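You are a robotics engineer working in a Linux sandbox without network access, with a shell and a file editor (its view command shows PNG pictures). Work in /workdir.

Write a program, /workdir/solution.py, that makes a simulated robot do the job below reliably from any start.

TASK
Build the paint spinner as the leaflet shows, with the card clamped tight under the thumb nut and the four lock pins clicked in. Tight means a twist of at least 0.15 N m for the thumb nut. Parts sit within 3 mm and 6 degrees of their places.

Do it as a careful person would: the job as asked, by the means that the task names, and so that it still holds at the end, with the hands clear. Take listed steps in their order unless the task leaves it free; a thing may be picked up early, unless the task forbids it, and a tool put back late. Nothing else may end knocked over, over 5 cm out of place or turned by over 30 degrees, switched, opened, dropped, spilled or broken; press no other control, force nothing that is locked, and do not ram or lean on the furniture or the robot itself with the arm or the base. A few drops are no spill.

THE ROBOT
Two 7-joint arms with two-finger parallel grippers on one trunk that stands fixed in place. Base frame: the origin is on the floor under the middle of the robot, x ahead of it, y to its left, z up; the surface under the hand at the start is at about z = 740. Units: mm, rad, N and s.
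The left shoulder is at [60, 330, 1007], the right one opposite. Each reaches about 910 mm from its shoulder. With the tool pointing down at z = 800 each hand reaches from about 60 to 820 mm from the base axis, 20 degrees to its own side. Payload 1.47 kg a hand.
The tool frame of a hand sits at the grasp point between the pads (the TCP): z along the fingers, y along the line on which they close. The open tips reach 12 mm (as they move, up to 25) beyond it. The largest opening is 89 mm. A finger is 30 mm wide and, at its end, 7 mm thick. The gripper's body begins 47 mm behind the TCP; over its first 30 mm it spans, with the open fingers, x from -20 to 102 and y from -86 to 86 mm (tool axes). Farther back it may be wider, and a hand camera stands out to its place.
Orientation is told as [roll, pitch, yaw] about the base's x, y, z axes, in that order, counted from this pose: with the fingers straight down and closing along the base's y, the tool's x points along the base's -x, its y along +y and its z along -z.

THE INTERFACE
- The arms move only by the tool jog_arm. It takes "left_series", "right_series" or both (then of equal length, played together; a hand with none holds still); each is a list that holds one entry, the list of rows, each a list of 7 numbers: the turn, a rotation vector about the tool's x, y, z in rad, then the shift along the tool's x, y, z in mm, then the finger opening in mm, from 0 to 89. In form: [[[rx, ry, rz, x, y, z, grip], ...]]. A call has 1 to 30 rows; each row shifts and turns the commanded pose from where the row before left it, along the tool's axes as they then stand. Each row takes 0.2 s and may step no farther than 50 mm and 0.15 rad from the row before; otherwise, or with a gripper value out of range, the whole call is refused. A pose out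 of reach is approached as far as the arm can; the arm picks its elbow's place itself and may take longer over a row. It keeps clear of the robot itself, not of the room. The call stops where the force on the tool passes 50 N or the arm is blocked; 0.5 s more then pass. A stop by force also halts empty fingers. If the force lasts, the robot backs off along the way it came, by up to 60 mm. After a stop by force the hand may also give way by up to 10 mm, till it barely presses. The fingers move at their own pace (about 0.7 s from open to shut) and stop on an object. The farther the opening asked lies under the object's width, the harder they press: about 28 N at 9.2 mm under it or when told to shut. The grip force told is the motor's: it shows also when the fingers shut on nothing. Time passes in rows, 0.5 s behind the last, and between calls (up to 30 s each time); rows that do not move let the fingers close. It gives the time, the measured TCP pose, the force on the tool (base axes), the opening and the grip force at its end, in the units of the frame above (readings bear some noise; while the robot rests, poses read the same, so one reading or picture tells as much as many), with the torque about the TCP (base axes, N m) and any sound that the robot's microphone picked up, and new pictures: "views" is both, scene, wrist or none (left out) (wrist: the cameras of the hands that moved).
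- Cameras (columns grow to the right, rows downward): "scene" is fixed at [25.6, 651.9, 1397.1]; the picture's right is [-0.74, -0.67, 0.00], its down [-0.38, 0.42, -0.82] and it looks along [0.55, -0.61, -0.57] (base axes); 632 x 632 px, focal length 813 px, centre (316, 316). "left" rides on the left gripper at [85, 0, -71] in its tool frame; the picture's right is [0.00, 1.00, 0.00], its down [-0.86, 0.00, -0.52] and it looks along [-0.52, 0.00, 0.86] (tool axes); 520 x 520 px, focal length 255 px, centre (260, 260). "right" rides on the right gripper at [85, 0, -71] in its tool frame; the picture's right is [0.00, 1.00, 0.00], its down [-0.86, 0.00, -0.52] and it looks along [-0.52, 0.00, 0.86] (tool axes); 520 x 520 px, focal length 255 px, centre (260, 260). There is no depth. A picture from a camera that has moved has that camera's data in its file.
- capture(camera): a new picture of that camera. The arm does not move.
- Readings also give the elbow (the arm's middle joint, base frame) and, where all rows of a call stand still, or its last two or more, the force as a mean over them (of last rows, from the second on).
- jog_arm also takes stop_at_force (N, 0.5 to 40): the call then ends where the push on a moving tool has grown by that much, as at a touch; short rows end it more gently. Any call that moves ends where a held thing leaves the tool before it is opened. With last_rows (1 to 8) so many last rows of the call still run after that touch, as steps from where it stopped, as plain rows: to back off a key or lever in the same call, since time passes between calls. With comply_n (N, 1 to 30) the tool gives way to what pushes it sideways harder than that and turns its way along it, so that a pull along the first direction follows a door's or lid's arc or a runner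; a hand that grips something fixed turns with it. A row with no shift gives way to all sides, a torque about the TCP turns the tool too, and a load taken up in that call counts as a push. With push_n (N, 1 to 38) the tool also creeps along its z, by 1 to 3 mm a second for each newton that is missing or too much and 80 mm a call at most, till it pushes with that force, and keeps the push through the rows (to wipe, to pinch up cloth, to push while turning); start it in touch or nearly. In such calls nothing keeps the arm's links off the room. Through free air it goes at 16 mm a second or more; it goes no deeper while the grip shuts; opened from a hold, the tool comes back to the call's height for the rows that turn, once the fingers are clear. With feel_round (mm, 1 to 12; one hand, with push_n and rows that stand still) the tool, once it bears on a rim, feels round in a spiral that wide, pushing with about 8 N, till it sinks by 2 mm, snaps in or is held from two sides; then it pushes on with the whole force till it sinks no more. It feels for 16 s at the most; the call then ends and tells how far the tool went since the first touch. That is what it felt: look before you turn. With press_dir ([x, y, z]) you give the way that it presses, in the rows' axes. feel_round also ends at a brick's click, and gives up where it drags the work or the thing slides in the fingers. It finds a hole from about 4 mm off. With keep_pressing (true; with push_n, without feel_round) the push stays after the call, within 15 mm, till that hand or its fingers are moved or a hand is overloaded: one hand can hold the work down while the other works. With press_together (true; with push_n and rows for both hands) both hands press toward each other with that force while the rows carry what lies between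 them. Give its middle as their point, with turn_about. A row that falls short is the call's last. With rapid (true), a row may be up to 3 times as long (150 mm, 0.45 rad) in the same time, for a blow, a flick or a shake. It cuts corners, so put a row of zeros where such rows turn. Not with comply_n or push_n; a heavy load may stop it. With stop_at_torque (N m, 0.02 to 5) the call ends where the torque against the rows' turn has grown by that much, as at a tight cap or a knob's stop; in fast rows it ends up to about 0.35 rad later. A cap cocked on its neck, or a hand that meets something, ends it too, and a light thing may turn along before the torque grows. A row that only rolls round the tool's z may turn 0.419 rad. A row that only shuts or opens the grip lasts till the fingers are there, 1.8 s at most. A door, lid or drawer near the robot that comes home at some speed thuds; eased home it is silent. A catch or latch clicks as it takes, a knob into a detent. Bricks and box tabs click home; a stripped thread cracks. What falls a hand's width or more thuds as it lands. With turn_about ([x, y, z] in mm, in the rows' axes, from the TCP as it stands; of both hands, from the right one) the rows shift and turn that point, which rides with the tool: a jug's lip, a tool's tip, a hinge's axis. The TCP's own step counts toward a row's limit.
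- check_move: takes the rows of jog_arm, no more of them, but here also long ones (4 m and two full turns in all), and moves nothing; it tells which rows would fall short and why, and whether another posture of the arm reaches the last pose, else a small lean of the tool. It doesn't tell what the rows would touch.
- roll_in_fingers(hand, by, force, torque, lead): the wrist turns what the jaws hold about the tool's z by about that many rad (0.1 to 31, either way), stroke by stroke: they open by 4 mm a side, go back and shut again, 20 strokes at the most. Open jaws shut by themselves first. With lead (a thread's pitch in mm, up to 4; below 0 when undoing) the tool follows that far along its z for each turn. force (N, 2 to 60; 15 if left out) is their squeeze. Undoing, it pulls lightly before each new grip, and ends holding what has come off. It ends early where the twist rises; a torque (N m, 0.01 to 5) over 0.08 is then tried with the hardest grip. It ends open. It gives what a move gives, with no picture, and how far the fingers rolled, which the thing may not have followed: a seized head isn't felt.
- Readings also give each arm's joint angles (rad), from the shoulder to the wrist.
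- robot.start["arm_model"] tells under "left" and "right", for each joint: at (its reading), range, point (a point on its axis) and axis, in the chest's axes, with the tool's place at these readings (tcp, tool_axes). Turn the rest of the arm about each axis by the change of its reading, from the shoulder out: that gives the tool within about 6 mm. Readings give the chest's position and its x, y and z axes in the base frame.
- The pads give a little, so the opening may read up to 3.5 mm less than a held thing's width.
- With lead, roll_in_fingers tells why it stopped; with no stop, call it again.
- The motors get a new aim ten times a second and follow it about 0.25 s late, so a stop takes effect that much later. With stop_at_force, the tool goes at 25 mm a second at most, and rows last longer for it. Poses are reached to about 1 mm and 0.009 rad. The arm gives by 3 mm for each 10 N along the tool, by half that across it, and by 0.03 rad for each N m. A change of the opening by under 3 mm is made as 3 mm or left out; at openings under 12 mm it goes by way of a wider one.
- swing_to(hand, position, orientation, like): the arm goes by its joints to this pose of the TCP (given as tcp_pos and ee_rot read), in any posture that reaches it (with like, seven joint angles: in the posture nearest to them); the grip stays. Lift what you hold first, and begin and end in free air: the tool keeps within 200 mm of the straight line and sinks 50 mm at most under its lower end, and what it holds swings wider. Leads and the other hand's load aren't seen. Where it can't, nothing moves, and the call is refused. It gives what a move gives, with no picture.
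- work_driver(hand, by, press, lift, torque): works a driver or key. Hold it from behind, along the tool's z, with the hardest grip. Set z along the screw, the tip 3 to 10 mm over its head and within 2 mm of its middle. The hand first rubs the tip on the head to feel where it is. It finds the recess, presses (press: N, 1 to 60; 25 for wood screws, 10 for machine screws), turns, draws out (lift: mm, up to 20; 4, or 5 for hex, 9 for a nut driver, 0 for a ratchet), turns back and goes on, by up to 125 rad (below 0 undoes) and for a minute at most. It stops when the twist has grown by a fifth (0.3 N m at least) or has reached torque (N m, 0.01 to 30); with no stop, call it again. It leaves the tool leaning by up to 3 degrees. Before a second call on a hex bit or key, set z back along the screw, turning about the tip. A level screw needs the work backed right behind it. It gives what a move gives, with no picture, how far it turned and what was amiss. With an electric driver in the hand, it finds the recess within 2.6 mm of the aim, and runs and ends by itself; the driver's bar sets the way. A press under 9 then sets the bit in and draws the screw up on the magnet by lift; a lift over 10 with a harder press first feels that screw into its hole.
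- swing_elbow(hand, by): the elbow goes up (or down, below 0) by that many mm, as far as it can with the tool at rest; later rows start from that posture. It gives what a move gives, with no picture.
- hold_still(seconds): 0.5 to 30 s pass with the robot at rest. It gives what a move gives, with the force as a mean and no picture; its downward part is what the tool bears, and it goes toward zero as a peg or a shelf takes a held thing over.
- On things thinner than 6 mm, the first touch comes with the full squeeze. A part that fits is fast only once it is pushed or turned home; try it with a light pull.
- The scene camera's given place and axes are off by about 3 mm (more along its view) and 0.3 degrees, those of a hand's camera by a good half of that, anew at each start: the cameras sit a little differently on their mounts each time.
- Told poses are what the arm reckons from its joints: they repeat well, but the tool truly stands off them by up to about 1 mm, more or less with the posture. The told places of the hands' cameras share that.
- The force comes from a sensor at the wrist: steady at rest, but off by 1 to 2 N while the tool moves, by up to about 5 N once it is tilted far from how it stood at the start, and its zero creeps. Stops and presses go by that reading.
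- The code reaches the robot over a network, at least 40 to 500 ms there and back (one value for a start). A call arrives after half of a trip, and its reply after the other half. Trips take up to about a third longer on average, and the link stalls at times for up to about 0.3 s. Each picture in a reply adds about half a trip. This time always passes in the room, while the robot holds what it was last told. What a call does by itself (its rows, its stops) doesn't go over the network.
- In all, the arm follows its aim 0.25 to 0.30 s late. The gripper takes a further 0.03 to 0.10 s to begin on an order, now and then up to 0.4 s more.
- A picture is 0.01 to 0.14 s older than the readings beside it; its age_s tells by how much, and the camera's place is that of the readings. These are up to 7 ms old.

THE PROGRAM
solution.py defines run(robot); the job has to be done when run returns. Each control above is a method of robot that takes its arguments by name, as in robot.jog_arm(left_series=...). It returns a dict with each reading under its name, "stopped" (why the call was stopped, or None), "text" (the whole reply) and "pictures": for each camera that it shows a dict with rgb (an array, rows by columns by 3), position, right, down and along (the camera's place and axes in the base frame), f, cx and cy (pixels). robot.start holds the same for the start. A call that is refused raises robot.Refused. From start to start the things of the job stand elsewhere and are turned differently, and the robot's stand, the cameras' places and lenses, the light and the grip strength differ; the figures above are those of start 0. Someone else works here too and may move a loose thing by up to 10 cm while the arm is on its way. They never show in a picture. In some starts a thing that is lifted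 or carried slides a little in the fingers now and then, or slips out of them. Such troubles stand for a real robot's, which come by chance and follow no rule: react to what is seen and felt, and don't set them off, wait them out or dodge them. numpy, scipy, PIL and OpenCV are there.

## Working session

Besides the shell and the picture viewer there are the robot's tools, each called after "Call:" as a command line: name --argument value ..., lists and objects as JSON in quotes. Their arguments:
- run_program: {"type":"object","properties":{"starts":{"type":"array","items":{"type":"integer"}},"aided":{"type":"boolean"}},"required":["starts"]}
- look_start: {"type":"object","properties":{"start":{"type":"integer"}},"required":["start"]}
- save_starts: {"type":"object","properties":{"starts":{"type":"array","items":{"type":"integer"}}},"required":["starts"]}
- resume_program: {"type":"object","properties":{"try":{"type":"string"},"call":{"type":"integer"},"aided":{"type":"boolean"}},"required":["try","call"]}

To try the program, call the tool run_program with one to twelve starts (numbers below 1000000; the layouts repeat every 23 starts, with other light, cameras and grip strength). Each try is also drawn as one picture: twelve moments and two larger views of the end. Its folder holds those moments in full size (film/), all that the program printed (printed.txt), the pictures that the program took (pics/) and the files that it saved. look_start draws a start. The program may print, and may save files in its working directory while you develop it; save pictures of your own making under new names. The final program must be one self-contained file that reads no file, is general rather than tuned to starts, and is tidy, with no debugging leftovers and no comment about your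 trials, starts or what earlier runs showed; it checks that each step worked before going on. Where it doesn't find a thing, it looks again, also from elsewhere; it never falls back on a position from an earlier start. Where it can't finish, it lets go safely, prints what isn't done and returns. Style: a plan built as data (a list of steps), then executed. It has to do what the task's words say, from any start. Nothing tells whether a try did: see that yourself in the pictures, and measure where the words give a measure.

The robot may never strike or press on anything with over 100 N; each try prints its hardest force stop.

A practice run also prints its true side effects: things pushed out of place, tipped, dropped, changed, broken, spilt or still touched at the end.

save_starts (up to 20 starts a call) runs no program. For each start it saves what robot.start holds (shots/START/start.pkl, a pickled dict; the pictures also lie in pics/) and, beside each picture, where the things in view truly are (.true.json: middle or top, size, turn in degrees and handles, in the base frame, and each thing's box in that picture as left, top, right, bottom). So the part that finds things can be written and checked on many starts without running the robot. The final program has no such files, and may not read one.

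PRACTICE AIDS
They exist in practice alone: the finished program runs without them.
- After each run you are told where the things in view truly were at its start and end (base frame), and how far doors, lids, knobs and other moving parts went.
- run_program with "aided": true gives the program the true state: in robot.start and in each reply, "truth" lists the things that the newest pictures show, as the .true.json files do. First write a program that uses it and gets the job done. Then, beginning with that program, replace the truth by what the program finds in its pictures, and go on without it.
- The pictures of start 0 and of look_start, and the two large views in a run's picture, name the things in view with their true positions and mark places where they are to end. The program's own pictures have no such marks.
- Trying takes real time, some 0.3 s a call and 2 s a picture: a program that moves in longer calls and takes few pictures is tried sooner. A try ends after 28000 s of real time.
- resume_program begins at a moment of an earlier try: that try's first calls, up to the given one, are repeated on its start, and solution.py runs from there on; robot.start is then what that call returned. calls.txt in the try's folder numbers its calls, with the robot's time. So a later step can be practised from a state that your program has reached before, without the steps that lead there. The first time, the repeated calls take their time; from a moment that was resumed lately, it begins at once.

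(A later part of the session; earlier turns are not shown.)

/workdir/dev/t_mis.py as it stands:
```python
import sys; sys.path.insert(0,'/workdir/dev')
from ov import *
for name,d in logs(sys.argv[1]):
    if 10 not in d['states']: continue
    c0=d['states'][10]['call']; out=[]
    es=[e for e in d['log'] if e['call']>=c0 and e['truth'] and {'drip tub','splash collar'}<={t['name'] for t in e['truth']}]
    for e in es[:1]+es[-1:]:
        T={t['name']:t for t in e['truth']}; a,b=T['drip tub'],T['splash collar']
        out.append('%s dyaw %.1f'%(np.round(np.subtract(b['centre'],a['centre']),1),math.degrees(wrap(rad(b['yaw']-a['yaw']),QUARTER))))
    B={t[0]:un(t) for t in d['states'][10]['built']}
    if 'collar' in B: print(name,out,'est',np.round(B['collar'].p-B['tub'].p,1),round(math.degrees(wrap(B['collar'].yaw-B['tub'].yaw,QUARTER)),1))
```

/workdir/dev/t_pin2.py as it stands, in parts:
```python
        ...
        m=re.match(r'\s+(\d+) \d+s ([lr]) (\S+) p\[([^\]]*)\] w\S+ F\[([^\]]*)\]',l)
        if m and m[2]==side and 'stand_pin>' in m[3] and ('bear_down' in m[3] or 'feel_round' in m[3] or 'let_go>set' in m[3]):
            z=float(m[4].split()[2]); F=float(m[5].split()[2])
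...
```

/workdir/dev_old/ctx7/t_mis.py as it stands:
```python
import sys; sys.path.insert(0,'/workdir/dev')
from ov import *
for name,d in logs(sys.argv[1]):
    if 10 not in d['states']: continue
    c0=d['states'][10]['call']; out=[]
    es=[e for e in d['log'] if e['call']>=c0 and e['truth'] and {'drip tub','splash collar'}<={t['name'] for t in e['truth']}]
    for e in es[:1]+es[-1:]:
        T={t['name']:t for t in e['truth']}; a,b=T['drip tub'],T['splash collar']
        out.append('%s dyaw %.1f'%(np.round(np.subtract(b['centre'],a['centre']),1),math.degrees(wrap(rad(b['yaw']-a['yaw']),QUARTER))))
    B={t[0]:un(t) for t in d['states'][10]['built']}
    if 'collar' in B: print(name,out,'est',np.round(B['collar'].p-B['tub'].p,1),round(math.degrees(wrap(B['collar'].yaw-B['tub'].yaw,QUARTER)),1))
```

```bash
cd /workdir; awk '/STEP 10/,/end 10/' runs/038_start40/trace.txt | grep -v "^ *[0-9]* [0-9]*s r" | sed 's/T\[[^]]*\]//;s/q\[[^]]*\]//;s/  */ /g;s/stand_pin>//' | grep -n "" | sed -n '/look #5[6-9]/,$p' | grep -v genexpr | cut -c1-130 | awk '/stand|bear_down|feel_round|follow_spinner|ease/' | head -40;  python3 dev/t_mis.py '038_*'
```

```text
58: fit follow_spinner collar p[ 504.41 -211.74 787. ] moved [0.07 0.34 0. ] turned 0.1 tilt 0.0 q0.82 err [0.4 0.3 0.4] tilt0 dya
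64: fit follow_spinner collar p[ 504.63 -210.97 787. ] moved [0.21 0.76 0. ] turned 0.1 tilt 0.0 q0.74 err [0.6 1. 0.4] tilt0 dyaw
65: 469 730s l _run_module_as_main>lock>stand_pin p[ 566.7 -148. 843.8] w13.7 F[-0.8 -1.1 1.2] 
71: fit follow_spinner collar p[ 505.06 -211.19 787. ] moved [ 0.43 -0.22 0. ] turned 0.1 tilt 0.0 q0.80 err [0.1 0.8 0.4] tilt0 d
75: 476 737s l bear_down>move_together p[ 567.5 -148.9 834.5] w13.7 F[-0.2 -0.7 1.1] 
76: 477 739s l bear_down>move_together p[ 567.6 -149. 833.7] w13.7 F[ 0.6 -0.7 1.4] 
77: 478 741s l bear_down>move_together p[ 567.6 -148.9 833.2] w13.7 F[ 0.4 -0.4 3. ] 
78: 479 743s l bear_down>move_together p[ 567.2 -148.7 833. ] w13.7 F[ 0.8 -0.7 5.8] 
79: 480 745s l bear_down>move_together p[ 567.4 -148.7 832.8] w13.7 F[ 0.3 -0.2 8.4] 
80: 481 747s l bear_down>move_together p[ 567.3 -148.8 832.7] w13.7 F[ 0.8 -0.7 9.9] 
81: 482 749s l bear_down>move_together p[ 567.2 -148.8 832.5] w13.7 F[ 0.6 -1.1 12. ] 
82: 483 751s l bear_down>move_together p[ 567.5 -149.3 832.2] w13.7 F[ 0.5 0.1 15.1] 
83: 484 753s l ease_off>move_together p[ 567.4 -149.2 832.7] w13.7 F[-0.1 -0.9 2.2] 
84: 485 754s l bear_down>move_together p[ 567.2 -148.9 832.7] w13.7 F[ 0.1 -1.6 4.7] 
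85: 486 761s l lock>feel_round p[ 567.1 -148.5 832.5] w13.7 F[-0.9 0.5 5.3] 
86: 487 763s l bear_down>move_together p[ 567.1 -148.4 832.4] w13.7 F[-0.8 -0.3 7.5] 
87: 488 765s l bear_down>move_together p[ 566.9 -148.5 832.4] w13.7 F[ 0.7 -0.7 9. ] 
88: 489 767s l bear_down>move_together p[ 567. -148.9 832.2] w13.7 F[-0.1 -0.1 12.7] 
89: 490 769s l bear_down>move_together p[ 567.1 -148.8 832.1] w13.7 F[-0.5 -0.2 14.6] 
90: 491 770s l ease_off>move_together p[ 566.8 -148.6 832.2] w13.7 F[ 0.7 -2.5 3.7] 
91: 492 772s l bear_down>move_together p[ 566.9 -148.7 832.3] w13.7 F[-1.1 -0.4 6.7] 
92: 493 779s l lock>feel_round p[ 566.9 -148.6 832.3] w13.7 F[-2. -0.2 6.7] 
93: 494 781s l bear_down>move_together p[ 566.8 -148.4 832.2] w13.7 F[-1.6 -0.2 9.1] 
94: 495 783s l bear_down>move_together p[ 566.9 -148.5 832.2] w13.7 F[-1.1 0.4 11.3] 
95: 496 785s l bear_down>move_together p[ 566.9 -148.5 832.1] w13.7 F[-1.1 -0.1 13.4] 
96: 497 786s l bear_down>move_together p[ 567.2 -148.5 832. ] w13.7 F[-1.9 0.6 17.3] 
97: 498 788s l ease_off>move_together p[ 567.2 -148.4 832.2] w13.7 F[-0.3 -2.3 4.6] 
98: 499 795s l lock>feel_round p[ 567.1 -147.7 832.4] w13.7 F[-0.4 -0.6 5.1] 
99: 500 797s l bear_down>move_together p[ 567.2 -147.8 832.4] w13.7 F[-1.3 0.4 7.5] 
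100: 501 799s l bear_down>move_together p[ 567.2 -148. 832.2] w13.7 F[-1.7 1.6 10.9] 
101: 502 801s l bear_down>move_together p[ 567.2 -148.1 832.1] w13.7 F[-1.6 1.3 12.6] 
102: 503 802s l bear_down>move_together p[ 567.3 -148. 831.9] w13.7 F[-0.5 0.6 14.1] 
103: 504 804s l ease_off>move_together p[ 567.4 -148.1 832.1] w13.7 F[-0.6 -2.3 4.7] 
104: 505 811s l lock>feel_round p[ 567.4 -147.9 832.3] w13.7 F[-1. -0.6 6.5] 
105: 506 813s l bear_down>move_together p[ 567.2 -147.8 832.3] w13.7 F[ 0.1 -0.6 7.9] 
106: 507 815s l bear_down>move_together p[ 567.5 -147.9 832.1] w13.7 F[-0.7 0.1 10.4] 
107: 508 817s l bear_down>move_together p[ 567.5 -148.2 832. ] w13.7 F[-0.7 1.5 14.2] 
108: 509 818s l ease_off>move_together p[ 567.3 -148.1 832. ] w13.7 F[-0.3 -1.8 5.3] 
109: 510 825s l lock>feel_round p[ 567.4 -147.9 832.3] w13.7 F[-0.6 0.1 6.1] 
110: 511 827s l bear_down>move_together p[ 567.5 -147.9 832.2] w13.7 F[-2. 0.7 8.6] 
038_start27 ['[ 1.  1. 29.] dyaw 0.0', '[ 1.  0. 29.] dyaw 0.0'] est [-0.   0.7 25. ] 0.3
038_start31 ['[ 0.  0. 29.] dyaw -1.0', '[ 0.  0. 29.] dyaw 0.0'] est [ 0.1  0.1 25. ] -0.4
038_start37 ['[-1.  0. 29.] dyaw 0.0', '[ 0.  0. 29.] dyaw 0.0'] est [ 0.1  0.4 25. ] -0.3
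038_start38 ['[ 1.  1. 29.] dyaw 0.0', '[ 0.  0. 29.] dyaw 0.0'] est [ 0.6 -0.1 25. ] -0.4
038_start40 ['[-1. -2. 29.] dyaw -1.0', '[ 0.  0. 29.] dyaw 0.0'] est [-0.3 -0.6 25. ] 0.0
038_start42 ['[ 1. -1. 29.] dyaw 1.0', '[ 0. -1. 29.] dyaw 0.0'] est [ 0.3 -0.2 25. ] -0.3
038_start45 ['[ 1. -1. 29.] dyaw 0.0', '[ 0.  0. 29.] dyaw 0.0'] est [ 0.3  0.2 25. ] -0.1
```

```bash
cd /workdir && wc -l dev/p*.py solution.py && ls runs | tail -15 && cat dev/mk.py && cat dev/ed.py
```

```text
   181 dev/p1_motion.py
   266 dev/p2_hand.py
   169 dev/p3_shapes.py
   294 dev/p4_vision.py
   171 dev/p5_bench.py
   418 dev/p6_handling.py
   561 dev/p7_build.py
  2162 solution.py
  4222 total
036_start21
036_start22
036_start3
036_start8
037_start8
038_start24
038_start27
038_start31
038_start32
038_start33
038_start37
038_start38
038_start40
038_start42
038_start45
#!/usr/bin/env python3
"""mk.py [--final] [--last N] [--resume RUN STEP] [--exp file]"""
import sys,pickle,base64,zlib,glob,ast
a=sys.argv[1:]; D='/workdir/dev/'
src=''.join(open(f).read() for f in sorted(glob.glob(D+'p[0-9]_*.py')))
if '--final' not in a:
    first,last,state=0,99,''
    if '--last' in a: last=int(a[a.index('--last')+1])
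    if '--resume' in a:
        i=a.index('--resume'); first=int(a[i+2]); S=pickle.load(open(f'/workdir/runs/{a[i+1]}/log.pkl','rb'))['states'][first]
        state=base64.b64encode(zlib.compress(pickle.dumps(S))).decode(); print('resume',a[i+1],'call',S['call'])
    src+=f'\nFIRST,LAST,STATE={first},{last},{state!r}\n'+open(D+'harness.py').read()
    if '--exp' in a: src+=open(D+a[a.index('--exp')+1]).read()
ast.parse(src); open('/workdir/solution.py','w').write(src); print(len(src.split('\n')),'lines')
def sub(f,a,b):
    f='/workdir/dev/'+f; s=open(f).read(); assert s.count(a)==1,(f,a,s.count(a)); open(f,'w').write(s.replace(a,b))
def between(f,a,b,new):
    f='/workdir/dev/'+f; s=open(f).read(); assert s.count(a)==1,(f,a,s.count(a)); i=s.index(a); j=s.index(b,i) if b else len(s); open(f,'w').write(s[:i]+new+s[j:])
P1,P2,P3,P4,P5,P6,P7='p1_motion.py p2_hand.py p3_shapes.py p4_vision.py p5_bench.py p6_handling.py p7_build.py'.split()
```

```bash
cd /workdir && cat dev/p6_handling.py
```

```text
# ---------------------------------------------------------------- choosing where a hand works

# opening and width of the grip, height of the fingertips on the part, its height on the
# spinner, and how far above that it first meets the part below
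Part = namedtuple("Part", "opening width tips seat entry")
PARTS = {
    "base": Part(50, 36.0, 25.0, 0.0, 0.0),
    "tub": Part(22, 4.6, 13.0, 22.0, 12.0),
    "bearing": Part(34, 23.6, 2.0, 34.0, 22.0),
    "platter": Part(24, 11.6, 19.0, 44.0, 12.0),
    "card": Part(20, 0.0, 0.0, 60.8, 17.0),
    "nut": Part(43, 31.8, 3.0, 73.0, 5.0),
    "collar": Part(22, 4.6, 21.0, 47.0, 5.5),
    "pin": Part(18, 4.8, -4.6, 56.5, PIN_SHANK),
    "standing pin": Part(16, 4.8, PIN_HEAD + 1.5, 0.0, 0.0),
}
RINGS = ("tub", "collar")
EASY_STRETCH, FULL_STRETCH = 0.97, 0.99
CRAMPED = {16: 0.0, 10: 3.0, 6: 10.0, 3: 30.0}
COMPASS = np.arange(24) * rad(15)


def strain(stretch):
    return 250 * max(0.0, stretch - 0.9, 4 * stretch - 3.81)


class Stance:
    """A pose in which a hand might work; it gets there from p + way_in."""

    def __init__(self, hand, p, rot, opening, cost=0.0, way_in=None, width=0.0, goal=None):
        self.hand, self.p, self.rot, self.opening = hand, p, rot, opening
        self.cost, self.width, self.goal = cost, width, goal
        self.way_in = 30 * UP if way_in is None else way_in

    def points(self):
        points = gripper_points(round(self.opening)) @ self.rot.T + self.p
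        return np.vstack([points, points + self.way_in]) if self.way_in[2] < 20 else points

    def effort(self, limit):
        """Grows with the arm's stretch and twist; None if the pose is out of reach."""
        hand = self.hand
        stretch = max(hand.chain.stretch(p, self.rot) for p in (self.p, self.p + self.way_in))
        if stretch > limit or hand.chain.is_folded(self.p + self.way_in, self.rot):
            return None
        ahead = unit(level_part(self.p - hand.chain.shoulder))
        return (self.cost + strain(stretch) - 2.5 * self.rot[:, 0] @ ahead -
                0.02 * hand.outward * self.p[1] - 10 * hand.is_at(self.p + self.way_in, self.rot, 12))

    def suits_joints(self):
        joints, miss = self.hand.chain.posture(self.p, self.rot)
        return miss < 2 and abs(joints[5]) > WRIST_BEND and abs(joints[6]) < 2.97


def ranked(stances, relief, penalty=lambda stance: 0.0, stretch=FULL_STRETCH):
    """The stances that are in reach and touch nothing, best first."""
    rated = []
    for stance in stances:
        effort = stance.effort(stretch)
        room = effort is not None and relief.room(stance.points())
        if room:
            rated.append((effort + CRAMPED[room] + penalty(stance), stance))
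    rated.sort(key=lambda pair: pair[0])
    return (stance for _, stance in rated if stance.suits_joints())


def choose(stances, relief, **options):
    return next(ranked(stances, relief, **options), None)


def pinch(hand, thing, point, camera_side, lean, part, cost=0.0):
    """A grasp from above on a point of a thing, leaning about the line on which the jaws close."""
    rot = tool_axes(camera_side, lean)
    covered = thing.shape.top - part.tips if thing.kind in RINGS else 5.5
    ahead = min(30 * math.cos(lean), covered / max(math.tan(lean), 1e-3))
    corner = point + part.tips * UP - heading(camera_side) * (ahead - covered * math.tan(lean)) / 2
    p = corner - rot @ vec(-15, 0, tip_reach(np.clip(19, part.width, part.opening)))
    rot = thing.rot @ rot
    way_in = -rot[:, 2] * (thing.shape.whole.top - part.tips + 20) / math.cos(lean)
    return Stance(hand, thing.p + thing.rot @ p, rot, part.opening, cost + 35 * lean, way_in, part.width)


def shank_grasps(hands, pin):
    """The grasps that leave a lying pin's head free for the other hand."""
    return [pinch(hand, pin, vec(16.5, 0, 0), side, 0.0, PARTS["pin"], cost)
            for hand in hands for side, cost in ((math.pi, 0), (0.0, 10))]


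def grasps(hands, thing, leans=(0, 14, 28, 42)):
    """All the ways to take a thing from above."""
    part = PARTS[thing.kind]
    if thing.kind in RINGS:
        holds = [(64.5 * heading(a + off), a + off + side * QUARTER, part, 10 * abs(off))
                 for a in COMPASS[::6] for off in (0, -0.3, 0.3) for side in (1, -1)]
    elif thing.kind == "pin":
        across, along = part._replace(opening=23, width=13), part._replace(opening=31, width=21)
        holds = ([(vec(-5.5, 0, 0), side, across, 0) for side in (0, math.pi)] +
                 [(vec(-0.6, y, 0), side, along, 10 + 8 * abs(y))
                  for side in (QUARTER, -QUARTER) for y in (0, 4, -4)])
    else:
        sides = COMPASS[::6] if thing.kind == "base" else COMPASS
        holds = [(np.zeros(3), side, part, 0) for side in sides]
    ways = [(0, rad(lean)) for lean in leans]
    if thing.shape.radius < 20 and 0 in leans:
        ways += [(9, 0.0), (-9, 0.0)]
    return [pinch(hand, thing, point + off * heading(side), side, lean, grip, cost + abs(off))
            for hand in hands for point, side, grip, cost in holds for off, lean in ways]


upright_grasps = functools.partial(grasps, leans=(0,))
steep_grasps = functools.partial(grasps, leans=(42,))


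def placings(hand, kind, p, yaw=0.0, cost=0.0, step=rad(30), lift=30.0):
    """The stances that put a hand's load level at p, in each turn that looks the same."""
    goals = [Thing(kind, p, spin(yaw + a)) for a in np.arange(0, 6.28, step)]
    return [Stance(hand, *hand.pose_for(goal), hand.load_width + 10, cost, lift * UP, goal=goal)
            for goal in goals]


def distance_to(thing, p):
    """How far a point on the table is from a thing's outline."""
    hull = cv2.convexHull(thing.whole().corners()[:, :2].astype(np.float32))
    return -cv2.pointPolygonTest(hull, (float(p[0]), float(p[1])), True)


# ---------------------------------------------------------------- handling things

# x, y to the hand's own side, z and lean in degrees of the poses that overlook the table
OUTLOOKS = ((470, 260, 1020, 12), (660, 220, 1020, 28))
CLOSER_OUTLOOKS = ((440, 380, 930, 10), (620, 380, 930, 20), (700, 200, 950, 35),
                   (560, 90, 930, 10), (420, 130, 930, 0))
ROUTES = ((30, False), (55, False), (80, False), (110, False), (80, True), (110, True),
          (150, False), (150, True), (210, True))
FEELING_ROUND = ((0, 0), (1, 0), (-1, 0), (0, 1), (0, -1), (2, 0), (-2, 0),
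                 (1, 1), (-1, -1), (1, -1), (-1, 1), (3, 0), (-3, 0))


def outlook(hand, x, y, z, lean):
    return vec(x, y * hand.outward, z), tool_axes(0.0, rad(lean))


class Worker:
    """Finds, takes, carries and puts down things."""

    def __init__(self, robot):
        self.rig = Rig(robot)
        self.hands = self.rig.hands
        self.bench = Bench(self.hands)
        self.keep_free = []
        self.in_the_works = []

    def way(self, hand, p, rot):
        """Poses that take a hand up, over everything on the table, and down to a pose."""
        relief = self.bench.relief()
        body = gripper_points(round(hand.opening if hand.load else hand.grip))
        if hand.load:
            body = np.vstack([body, hand.load.whole().corners()])
        for height, round_about in ROUTES:
            start, end = (vec(*at[:2], max(at[2], TABLE + height - (body @ axes[2]).min()))
                          for at, axes in ((hand.aim, hand.aim_rot), (p, rot)))
            detour = [(vec(min(at[0], 580), *at[1:]), axes)
                      for at, axes in ((start, hand.aim_rot), (end, rot)) if round_about]
            poses = hand.route([(start, hand.aim_rot)] * 3 + detour + [(end, rot)])
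            across = [(at, axes) for at, axes in poses if at[2] > min(start[2], end[2]) - 0.1
                      and (at[2] > start[2] - 0.1 or length((at - start)[:2]) > 0.1)]
            if all(relief.room(body @ axes.T + at - 12 * UP) >= 10 for at, axes in across):
                return poses + poses_between((end, rot), (p, rot), 25.0)
        raise Trouble(f"the {hand.side} hand has no free way")

    def travel(self, hand, p, rot):
        """Takes a hand to a pose; it turns by its joints where rows would wind the arm up."""
        if hand.rot[:, 2] @ rot[:, 2] < math.cos(rad(50)):
            with contextlib.suppress(Refusal):
                self.swing_over(hand, p, rot)
        hand.follow(self.way(hand, p, rot))
        if angle_between(hand.rot, rot) > 0.15:
            self.swing_over(hand, p, rot)
            hand.follow(self.way(hand, p, rot))

    def swing_over(self, hand, p, rot):
        """Lifts a hand well clear and swings it to above a pose."""
        start, end = (vec(min(at[0], 580), at[1], max(at[2], TABLE + 210)) for at in (hand.aim, p))
        hand.follow(self.way(hand, start, hand.aim_rot))
        hand.swing(end, rot)

    def park(self, hand):
        """Takes a hand out of the other's way, and untwists its arm."""
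        pose = outlook(hand, 500, 420, 960, 0)
        if not hand.is_at(*pose, within=20):
            self.travel(hand, *pose)
        if hand.twisted:
            hand.swing(*pose)

    def overlook(self, hand, outlooks):
        views = []
        for place in outlooks:
            self.travel(hand, *outlook(hand, *place))
            views.append(hand.look())
        return views

    def find(self, kind):
        """A loose thing of a kind; looks again, from more and more places, if none is known."""
        for outlooks in (OUTLOOKS, CLOSER_OUTLOOKS):
            for hand in self.hands:
                if not self.bench.of(kind):
                    self.park(hand.other)
                    self.bench.review(self.overlook(hand, outlooks))
            if not self.bench.of(kind) and self.bench.of("platter") and kind in ("bearing", "pin"):
                self.set_aside(self.bench.of("platter")[0])
        if not self.bench.of(kind):
            raise Trouble(f"the {kind} is not to be seen")
        return self.bench.of(kind)[0]

    def look_over(self, hand, p):
        """Brings what is known of the things round a place up to date."""
        self.travel(hand, vec(min(p[0] - 20, 660), p[1], TABLE + 210), tool_axes(0.0, rad(20)))
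        self.bench.review([hand.look()])

    def sight(self, hand, thing):
        """Measures a thing and its neighbours from close by; looks round if it isn't as it was."""
        view = hand.look()
        there = self.bench.measure(view, thing)
        if thing.kind == "pin" and self.bench.stands_on_its_head(view, thing):
            raise Trouble("the pin stands on its head")
        if not there:
            self.bench.things.remove(thing)
            self.look_over(hand, thing.p)
            raise Trouble(f"the {thing.kind} is not where it was")
        self.bench.measure_around(view, thing)

    def inspect(self, hand, thing):
        """Sights a thing from right above."""
        self.park(hand.other)
        hand.grip = 0.0
        self.travel(hand, thing.p + vec(-55, 0, 100), tool_axes(0.0))
        self.sight(hand, thing)

    def make_way(self, stances, but=()):
        """The best of the stances, after setting aside what has to go for it."""
        stance = choose(stances, self.bench.relief(self.bench.all(but)))
        if stance:
            return stance
        loose = [thing for thing in self.bench.things
                 if thing.kind in MOVABLE and thing not in (*but, *self.in_the_works)]
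        reliefs = {thing: self.bench.relief([thing]) for thing in loose}

        def blockers(stance):
            points = stance.points()
            return [thing for thing in loose if reliefs[thing].room(points) < 6]

        stance = choose(stances, self.bench.relief(self.bench.all([*but, *loose])),
                        penalty=lambda stance: 40 * len(blockers(stance)))
        if not stance:
            raise Trouble("no hand can get at it")
        points = stance.points()
        lane = Thing("lane", np.zeros(3), shape=Shape("dark", [points[points[:, 2] < TABLE + 70]]))
        for thing in blockers(stance):
            self.set_aside(thing, keep_free=[lane])
        return stance

    def take(self, thing, ways=grasps, hands=None):
        """Picks a thing up; gives the hand that holds it."""
        self.in_the_works.append(thing)
        hand = None
        for _ in range(6):
            stance = self.make_way(ways(hands or self.hands, thing), but=[thing])
            above = stance.p + stance.way_in
            if stance.hand is hand and hand.is_at(above, stance.rot, within=8):
                break
            hand = stance.hand
            self.park(hand.other)
            hand.grip = stance.opening
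            self.travel(hand, above, stance.rot)
            self.sight(hand, thing)
        else:
            raise Trouble(f"the {thing.kind} looks different each time")
        self.in_the_works.remove(thing)
        hand.grip = stance.opening
        hand.settle(above, stance.rot, within=1.0)
        if hand.move(stance.p, pace=5.0, stop_at_force=5.0):
            hand.move(above, pace=15.0)
            raise Trouble(f"the fingers met something at the {thing.kind}")
        hand.settle(stance.p, stance.rot, within=0.8)
        if abs(hand.set_grip(0) - stance.width) > 2.5:
            hand.set_grip(stance.opening)
            hand.move(above, pace=15.0)
            raise Trouble(f"the fingers missed the {thing.kind}")
        centring = hand.rot[:, 1] * (hand.rot[:, 1] @ (hand.p - stance.p))
        self.note_load(hand, thing.at(thing.p + centring))
        self.bench.things.remove(thing)
        hand.shift(22 * UP, pace=8.0)
        self.feel_load(hand)
        return hand

    def take_for(self, thing, ways, takers):
        """Picks a thing up in one of these ways, first moving it to where that can be done."""
        if not choose(ways(takers, thing), self.bench.relief(self.bench.fixed())):
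            thing = self.set_aside(thing, ways=ways, takers=takers)
        return self.take(thing, ways, takers)

    @staticmethod
    def feel_load(hand):
        if hand.opening < hand.load_width - 3.0:
            kind, hand.load = hand.load.kind, None
            raise Trouble(f"the {kind} slipped out of the fingers")

    @staticmethod
    def note_load(hand, thing):
        """Measures how a thing sits in the fingers that have just shut on it."""
        view = hand.look()
        seen = fit([view], thing, (2, 0.6, 0, 0, 0, 0), (5, 3, 2, 2), hand.rot)
        if thing.kind in RINGS:
            askew = fit([view], thing, (4, 4, 4, 0.05, 0.05, 0.08), (12, 8, 5, 3, 2, 2))
            seen = askew if askew.quality > seen.quality + 0.15 else seen
        hand.hold(seen if seen.quality > 0.3 else thing)
        hand.load_width, hand.load.quality = hand.opening, seen.quality

    def check_load(self, hand, view):
        """Corrects from a view how far the load has slid down in the fingers, or turned in them."""
        self.feel_load(hand)
        load, clear = hand.held(), hand.load.quality
        side = hand.rot[:, 1]
        across = unit(np.cross(side, UP))
        frame = np.c_[across, side, np.cross(across, side)]
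        seen = max((fit([view], load.at(load.p - slid * frame[:, 2]), (0.05, 0.2, 3, 0, 0, 0),
                        (5, 3, 2, 2), frame) for slid in (0, 3, 6, 9)),
                   key=lambda found: found.quality - 0.01 * length(found.p - load.p))
        if seen.quality < 0.6 * clear:
            seen = fit([view], load, (6, 0.6, 6, 0.01, 0.2, 0.05), (20, 12, 6, 3, 2, 2), frame)
        if seen.quality > max(0.3, 0.6 * clear) and length(seen.p - load.p) > 1.0:
            hand.hold(seen)
            hand.load.quality = clear

    @staticmethod
    def let_go(hand, way_out=None):
        """Opens the fingers and draws them back; gives the thing as it was left."""
        thing = hand.held()
        hand.set_grip(max(hand.opening + 10, 13))
        hand.load = None
        hand.shift(-40 * hand.rot[:, 2] if way_out is None else way_out, pace=10.0)
        return thing

    def set_down(self, hand, stance):
        """Puts the load on the table."""
        if not stance:
            raise Trouble(f"there is no room for the {hand.load.kind}")
        self.travel(hand, stance.p + stance.way_in, stance.rot)
        view = hand.look()
        self.check_load(hand, view)
        self.bench.review([view])
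        if not self.bench.relief().room(stance.goal.whole().corners() + 2 * UP):
            raise Trouble(f"something lies where the {hand.load.kind} was to go")
        p, rot = hand.pose_for(stance.goal)
        hand.settle(p + 8 * UP, rot, within=0.6)
        hand.shift(-16 * UP, pace=1.5, stop_at_force=3.0)
        self.feel_load(hand)
        thing = stance.goal.at(vec(*self.let_go(hand).p[:2], stance.goal.p[2]))
        self.bench.things.append(thing)
        return thing

    def places_for(self, hand, radius, keep_free, takers):
        """The handiest free places for a hand's load, each after its cost."""
        thing, places = hand.held(), []
        for xy, room in self.bench.free_spots(radius, [*self.keep_free, *keep_free]):
            p = vec(*xy, level_of(thing.kind))
            stretch = min(taker.chain.stretch(p + 70 * UP, FINGERS_DOWN) for taker in takers)
            beyond = max(0.0, stretch - 0.92, hand.chain.stretch(p + 50 * UP, hand.rot) - 1.03)
            if stretch > 0.45:
                places.append((max(0.0, 65 - room) + 0.06 * thing.distance(p) + 2000 * beyond, p))
        return sorted(places, key=lambda place: place[0])[:60]

    def put_aside(self, hand, keep_free=(), ways=grasps, takers=None):
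        """Puts the load on a free place where one of the takers gets at it in one of the ways."""
        takers, relief = takers or self.hands, self.bench.relief()
        stances = [stance
                   for cost, p in self.places_for(hand, hand.load.shape.whole.radius, keep_free, takers)
                   for stance in placings(hand, hand.load.kind, p, cost=cost, step=rad(45))]
        return self.set_down(hand, next((stance for stance in ranked(stances, relief)
                                         if choose(ways(takers, stance.goal), relief)), None))

    def lay_down(self, hand):
        """Lets a load down on a free place with the hand tipped back, so that it ends up lying."""
        body = np.vstack([gripper_points(round(hand.opening)), hand.load.whole().corners()])
        places, stances = self.places_for(hand, hand.load.shape.radius + 20, (), [hand]), []
        for rot in (tool_axes(side, rad(-22)) for side in COMPASS[::3]):
            offset = (8 - (body @ rot[2]).min()) * UP - level_part(rot @ hand.load.p)
            stances += [Stance(hand, vec(*p[:2], TABLE) + offset, rot, 20, cost) for cost, p in places]
        stance = choose(stances, self.bench.relief())
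        if not stance:
            raise Trouble(f"there is no room for the {hand.load.kind}")
        self.park(hand.other)
        self.travel(hand, stance.p, stance.rot)
        hand.shift(-6 * UP, pace=1.5, stop_at_force=2.0)
        self.look_over(hand, self.let_go(hand).p)

    def set_aside(self, thing, keep_free=(), **next_use):
        return self.put_aside(self.take(thing), [thing.at(thing.p), *keep_free], **next_use)

    def lower_in(self, hand, goal, entry, engaged=3.0, force=3.0):
        """Lowers the load toward its goal, feeling round for the way in.

        It is in when it has sunk by engaged below the entry.
        """
        for along, across in FEELING_ROUND:
            p, rot = hand.pose_for(goal)
            ahead = unit(level_part(rot[:, 0]))
            hand.settle(p + along * ahead + across * np.cross(UP, ahead) + (entry + 2.5) * UP, rot)
            if not hand.shift(-8 * UP, pace=0.5, stop_at_force=force, comply_n=1.0):
                hand.shift(-(entry - 2) * UP, pace=1.0, stop_at_force=force, comply_n=1.0)
            self.feel_load(hand)
            if hand.held().p[2] > goal.p[2] + entry - engaged and goal.kind != "card":
                self.check_load(hand, hand.look())
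            if hand.held().p[2] < goal.p[2] + entry - engaged:
                return
            hand.shift(4 * UP, pace=2.0)
        raise Trouble(f"the {goal.kind} does not go in")
```

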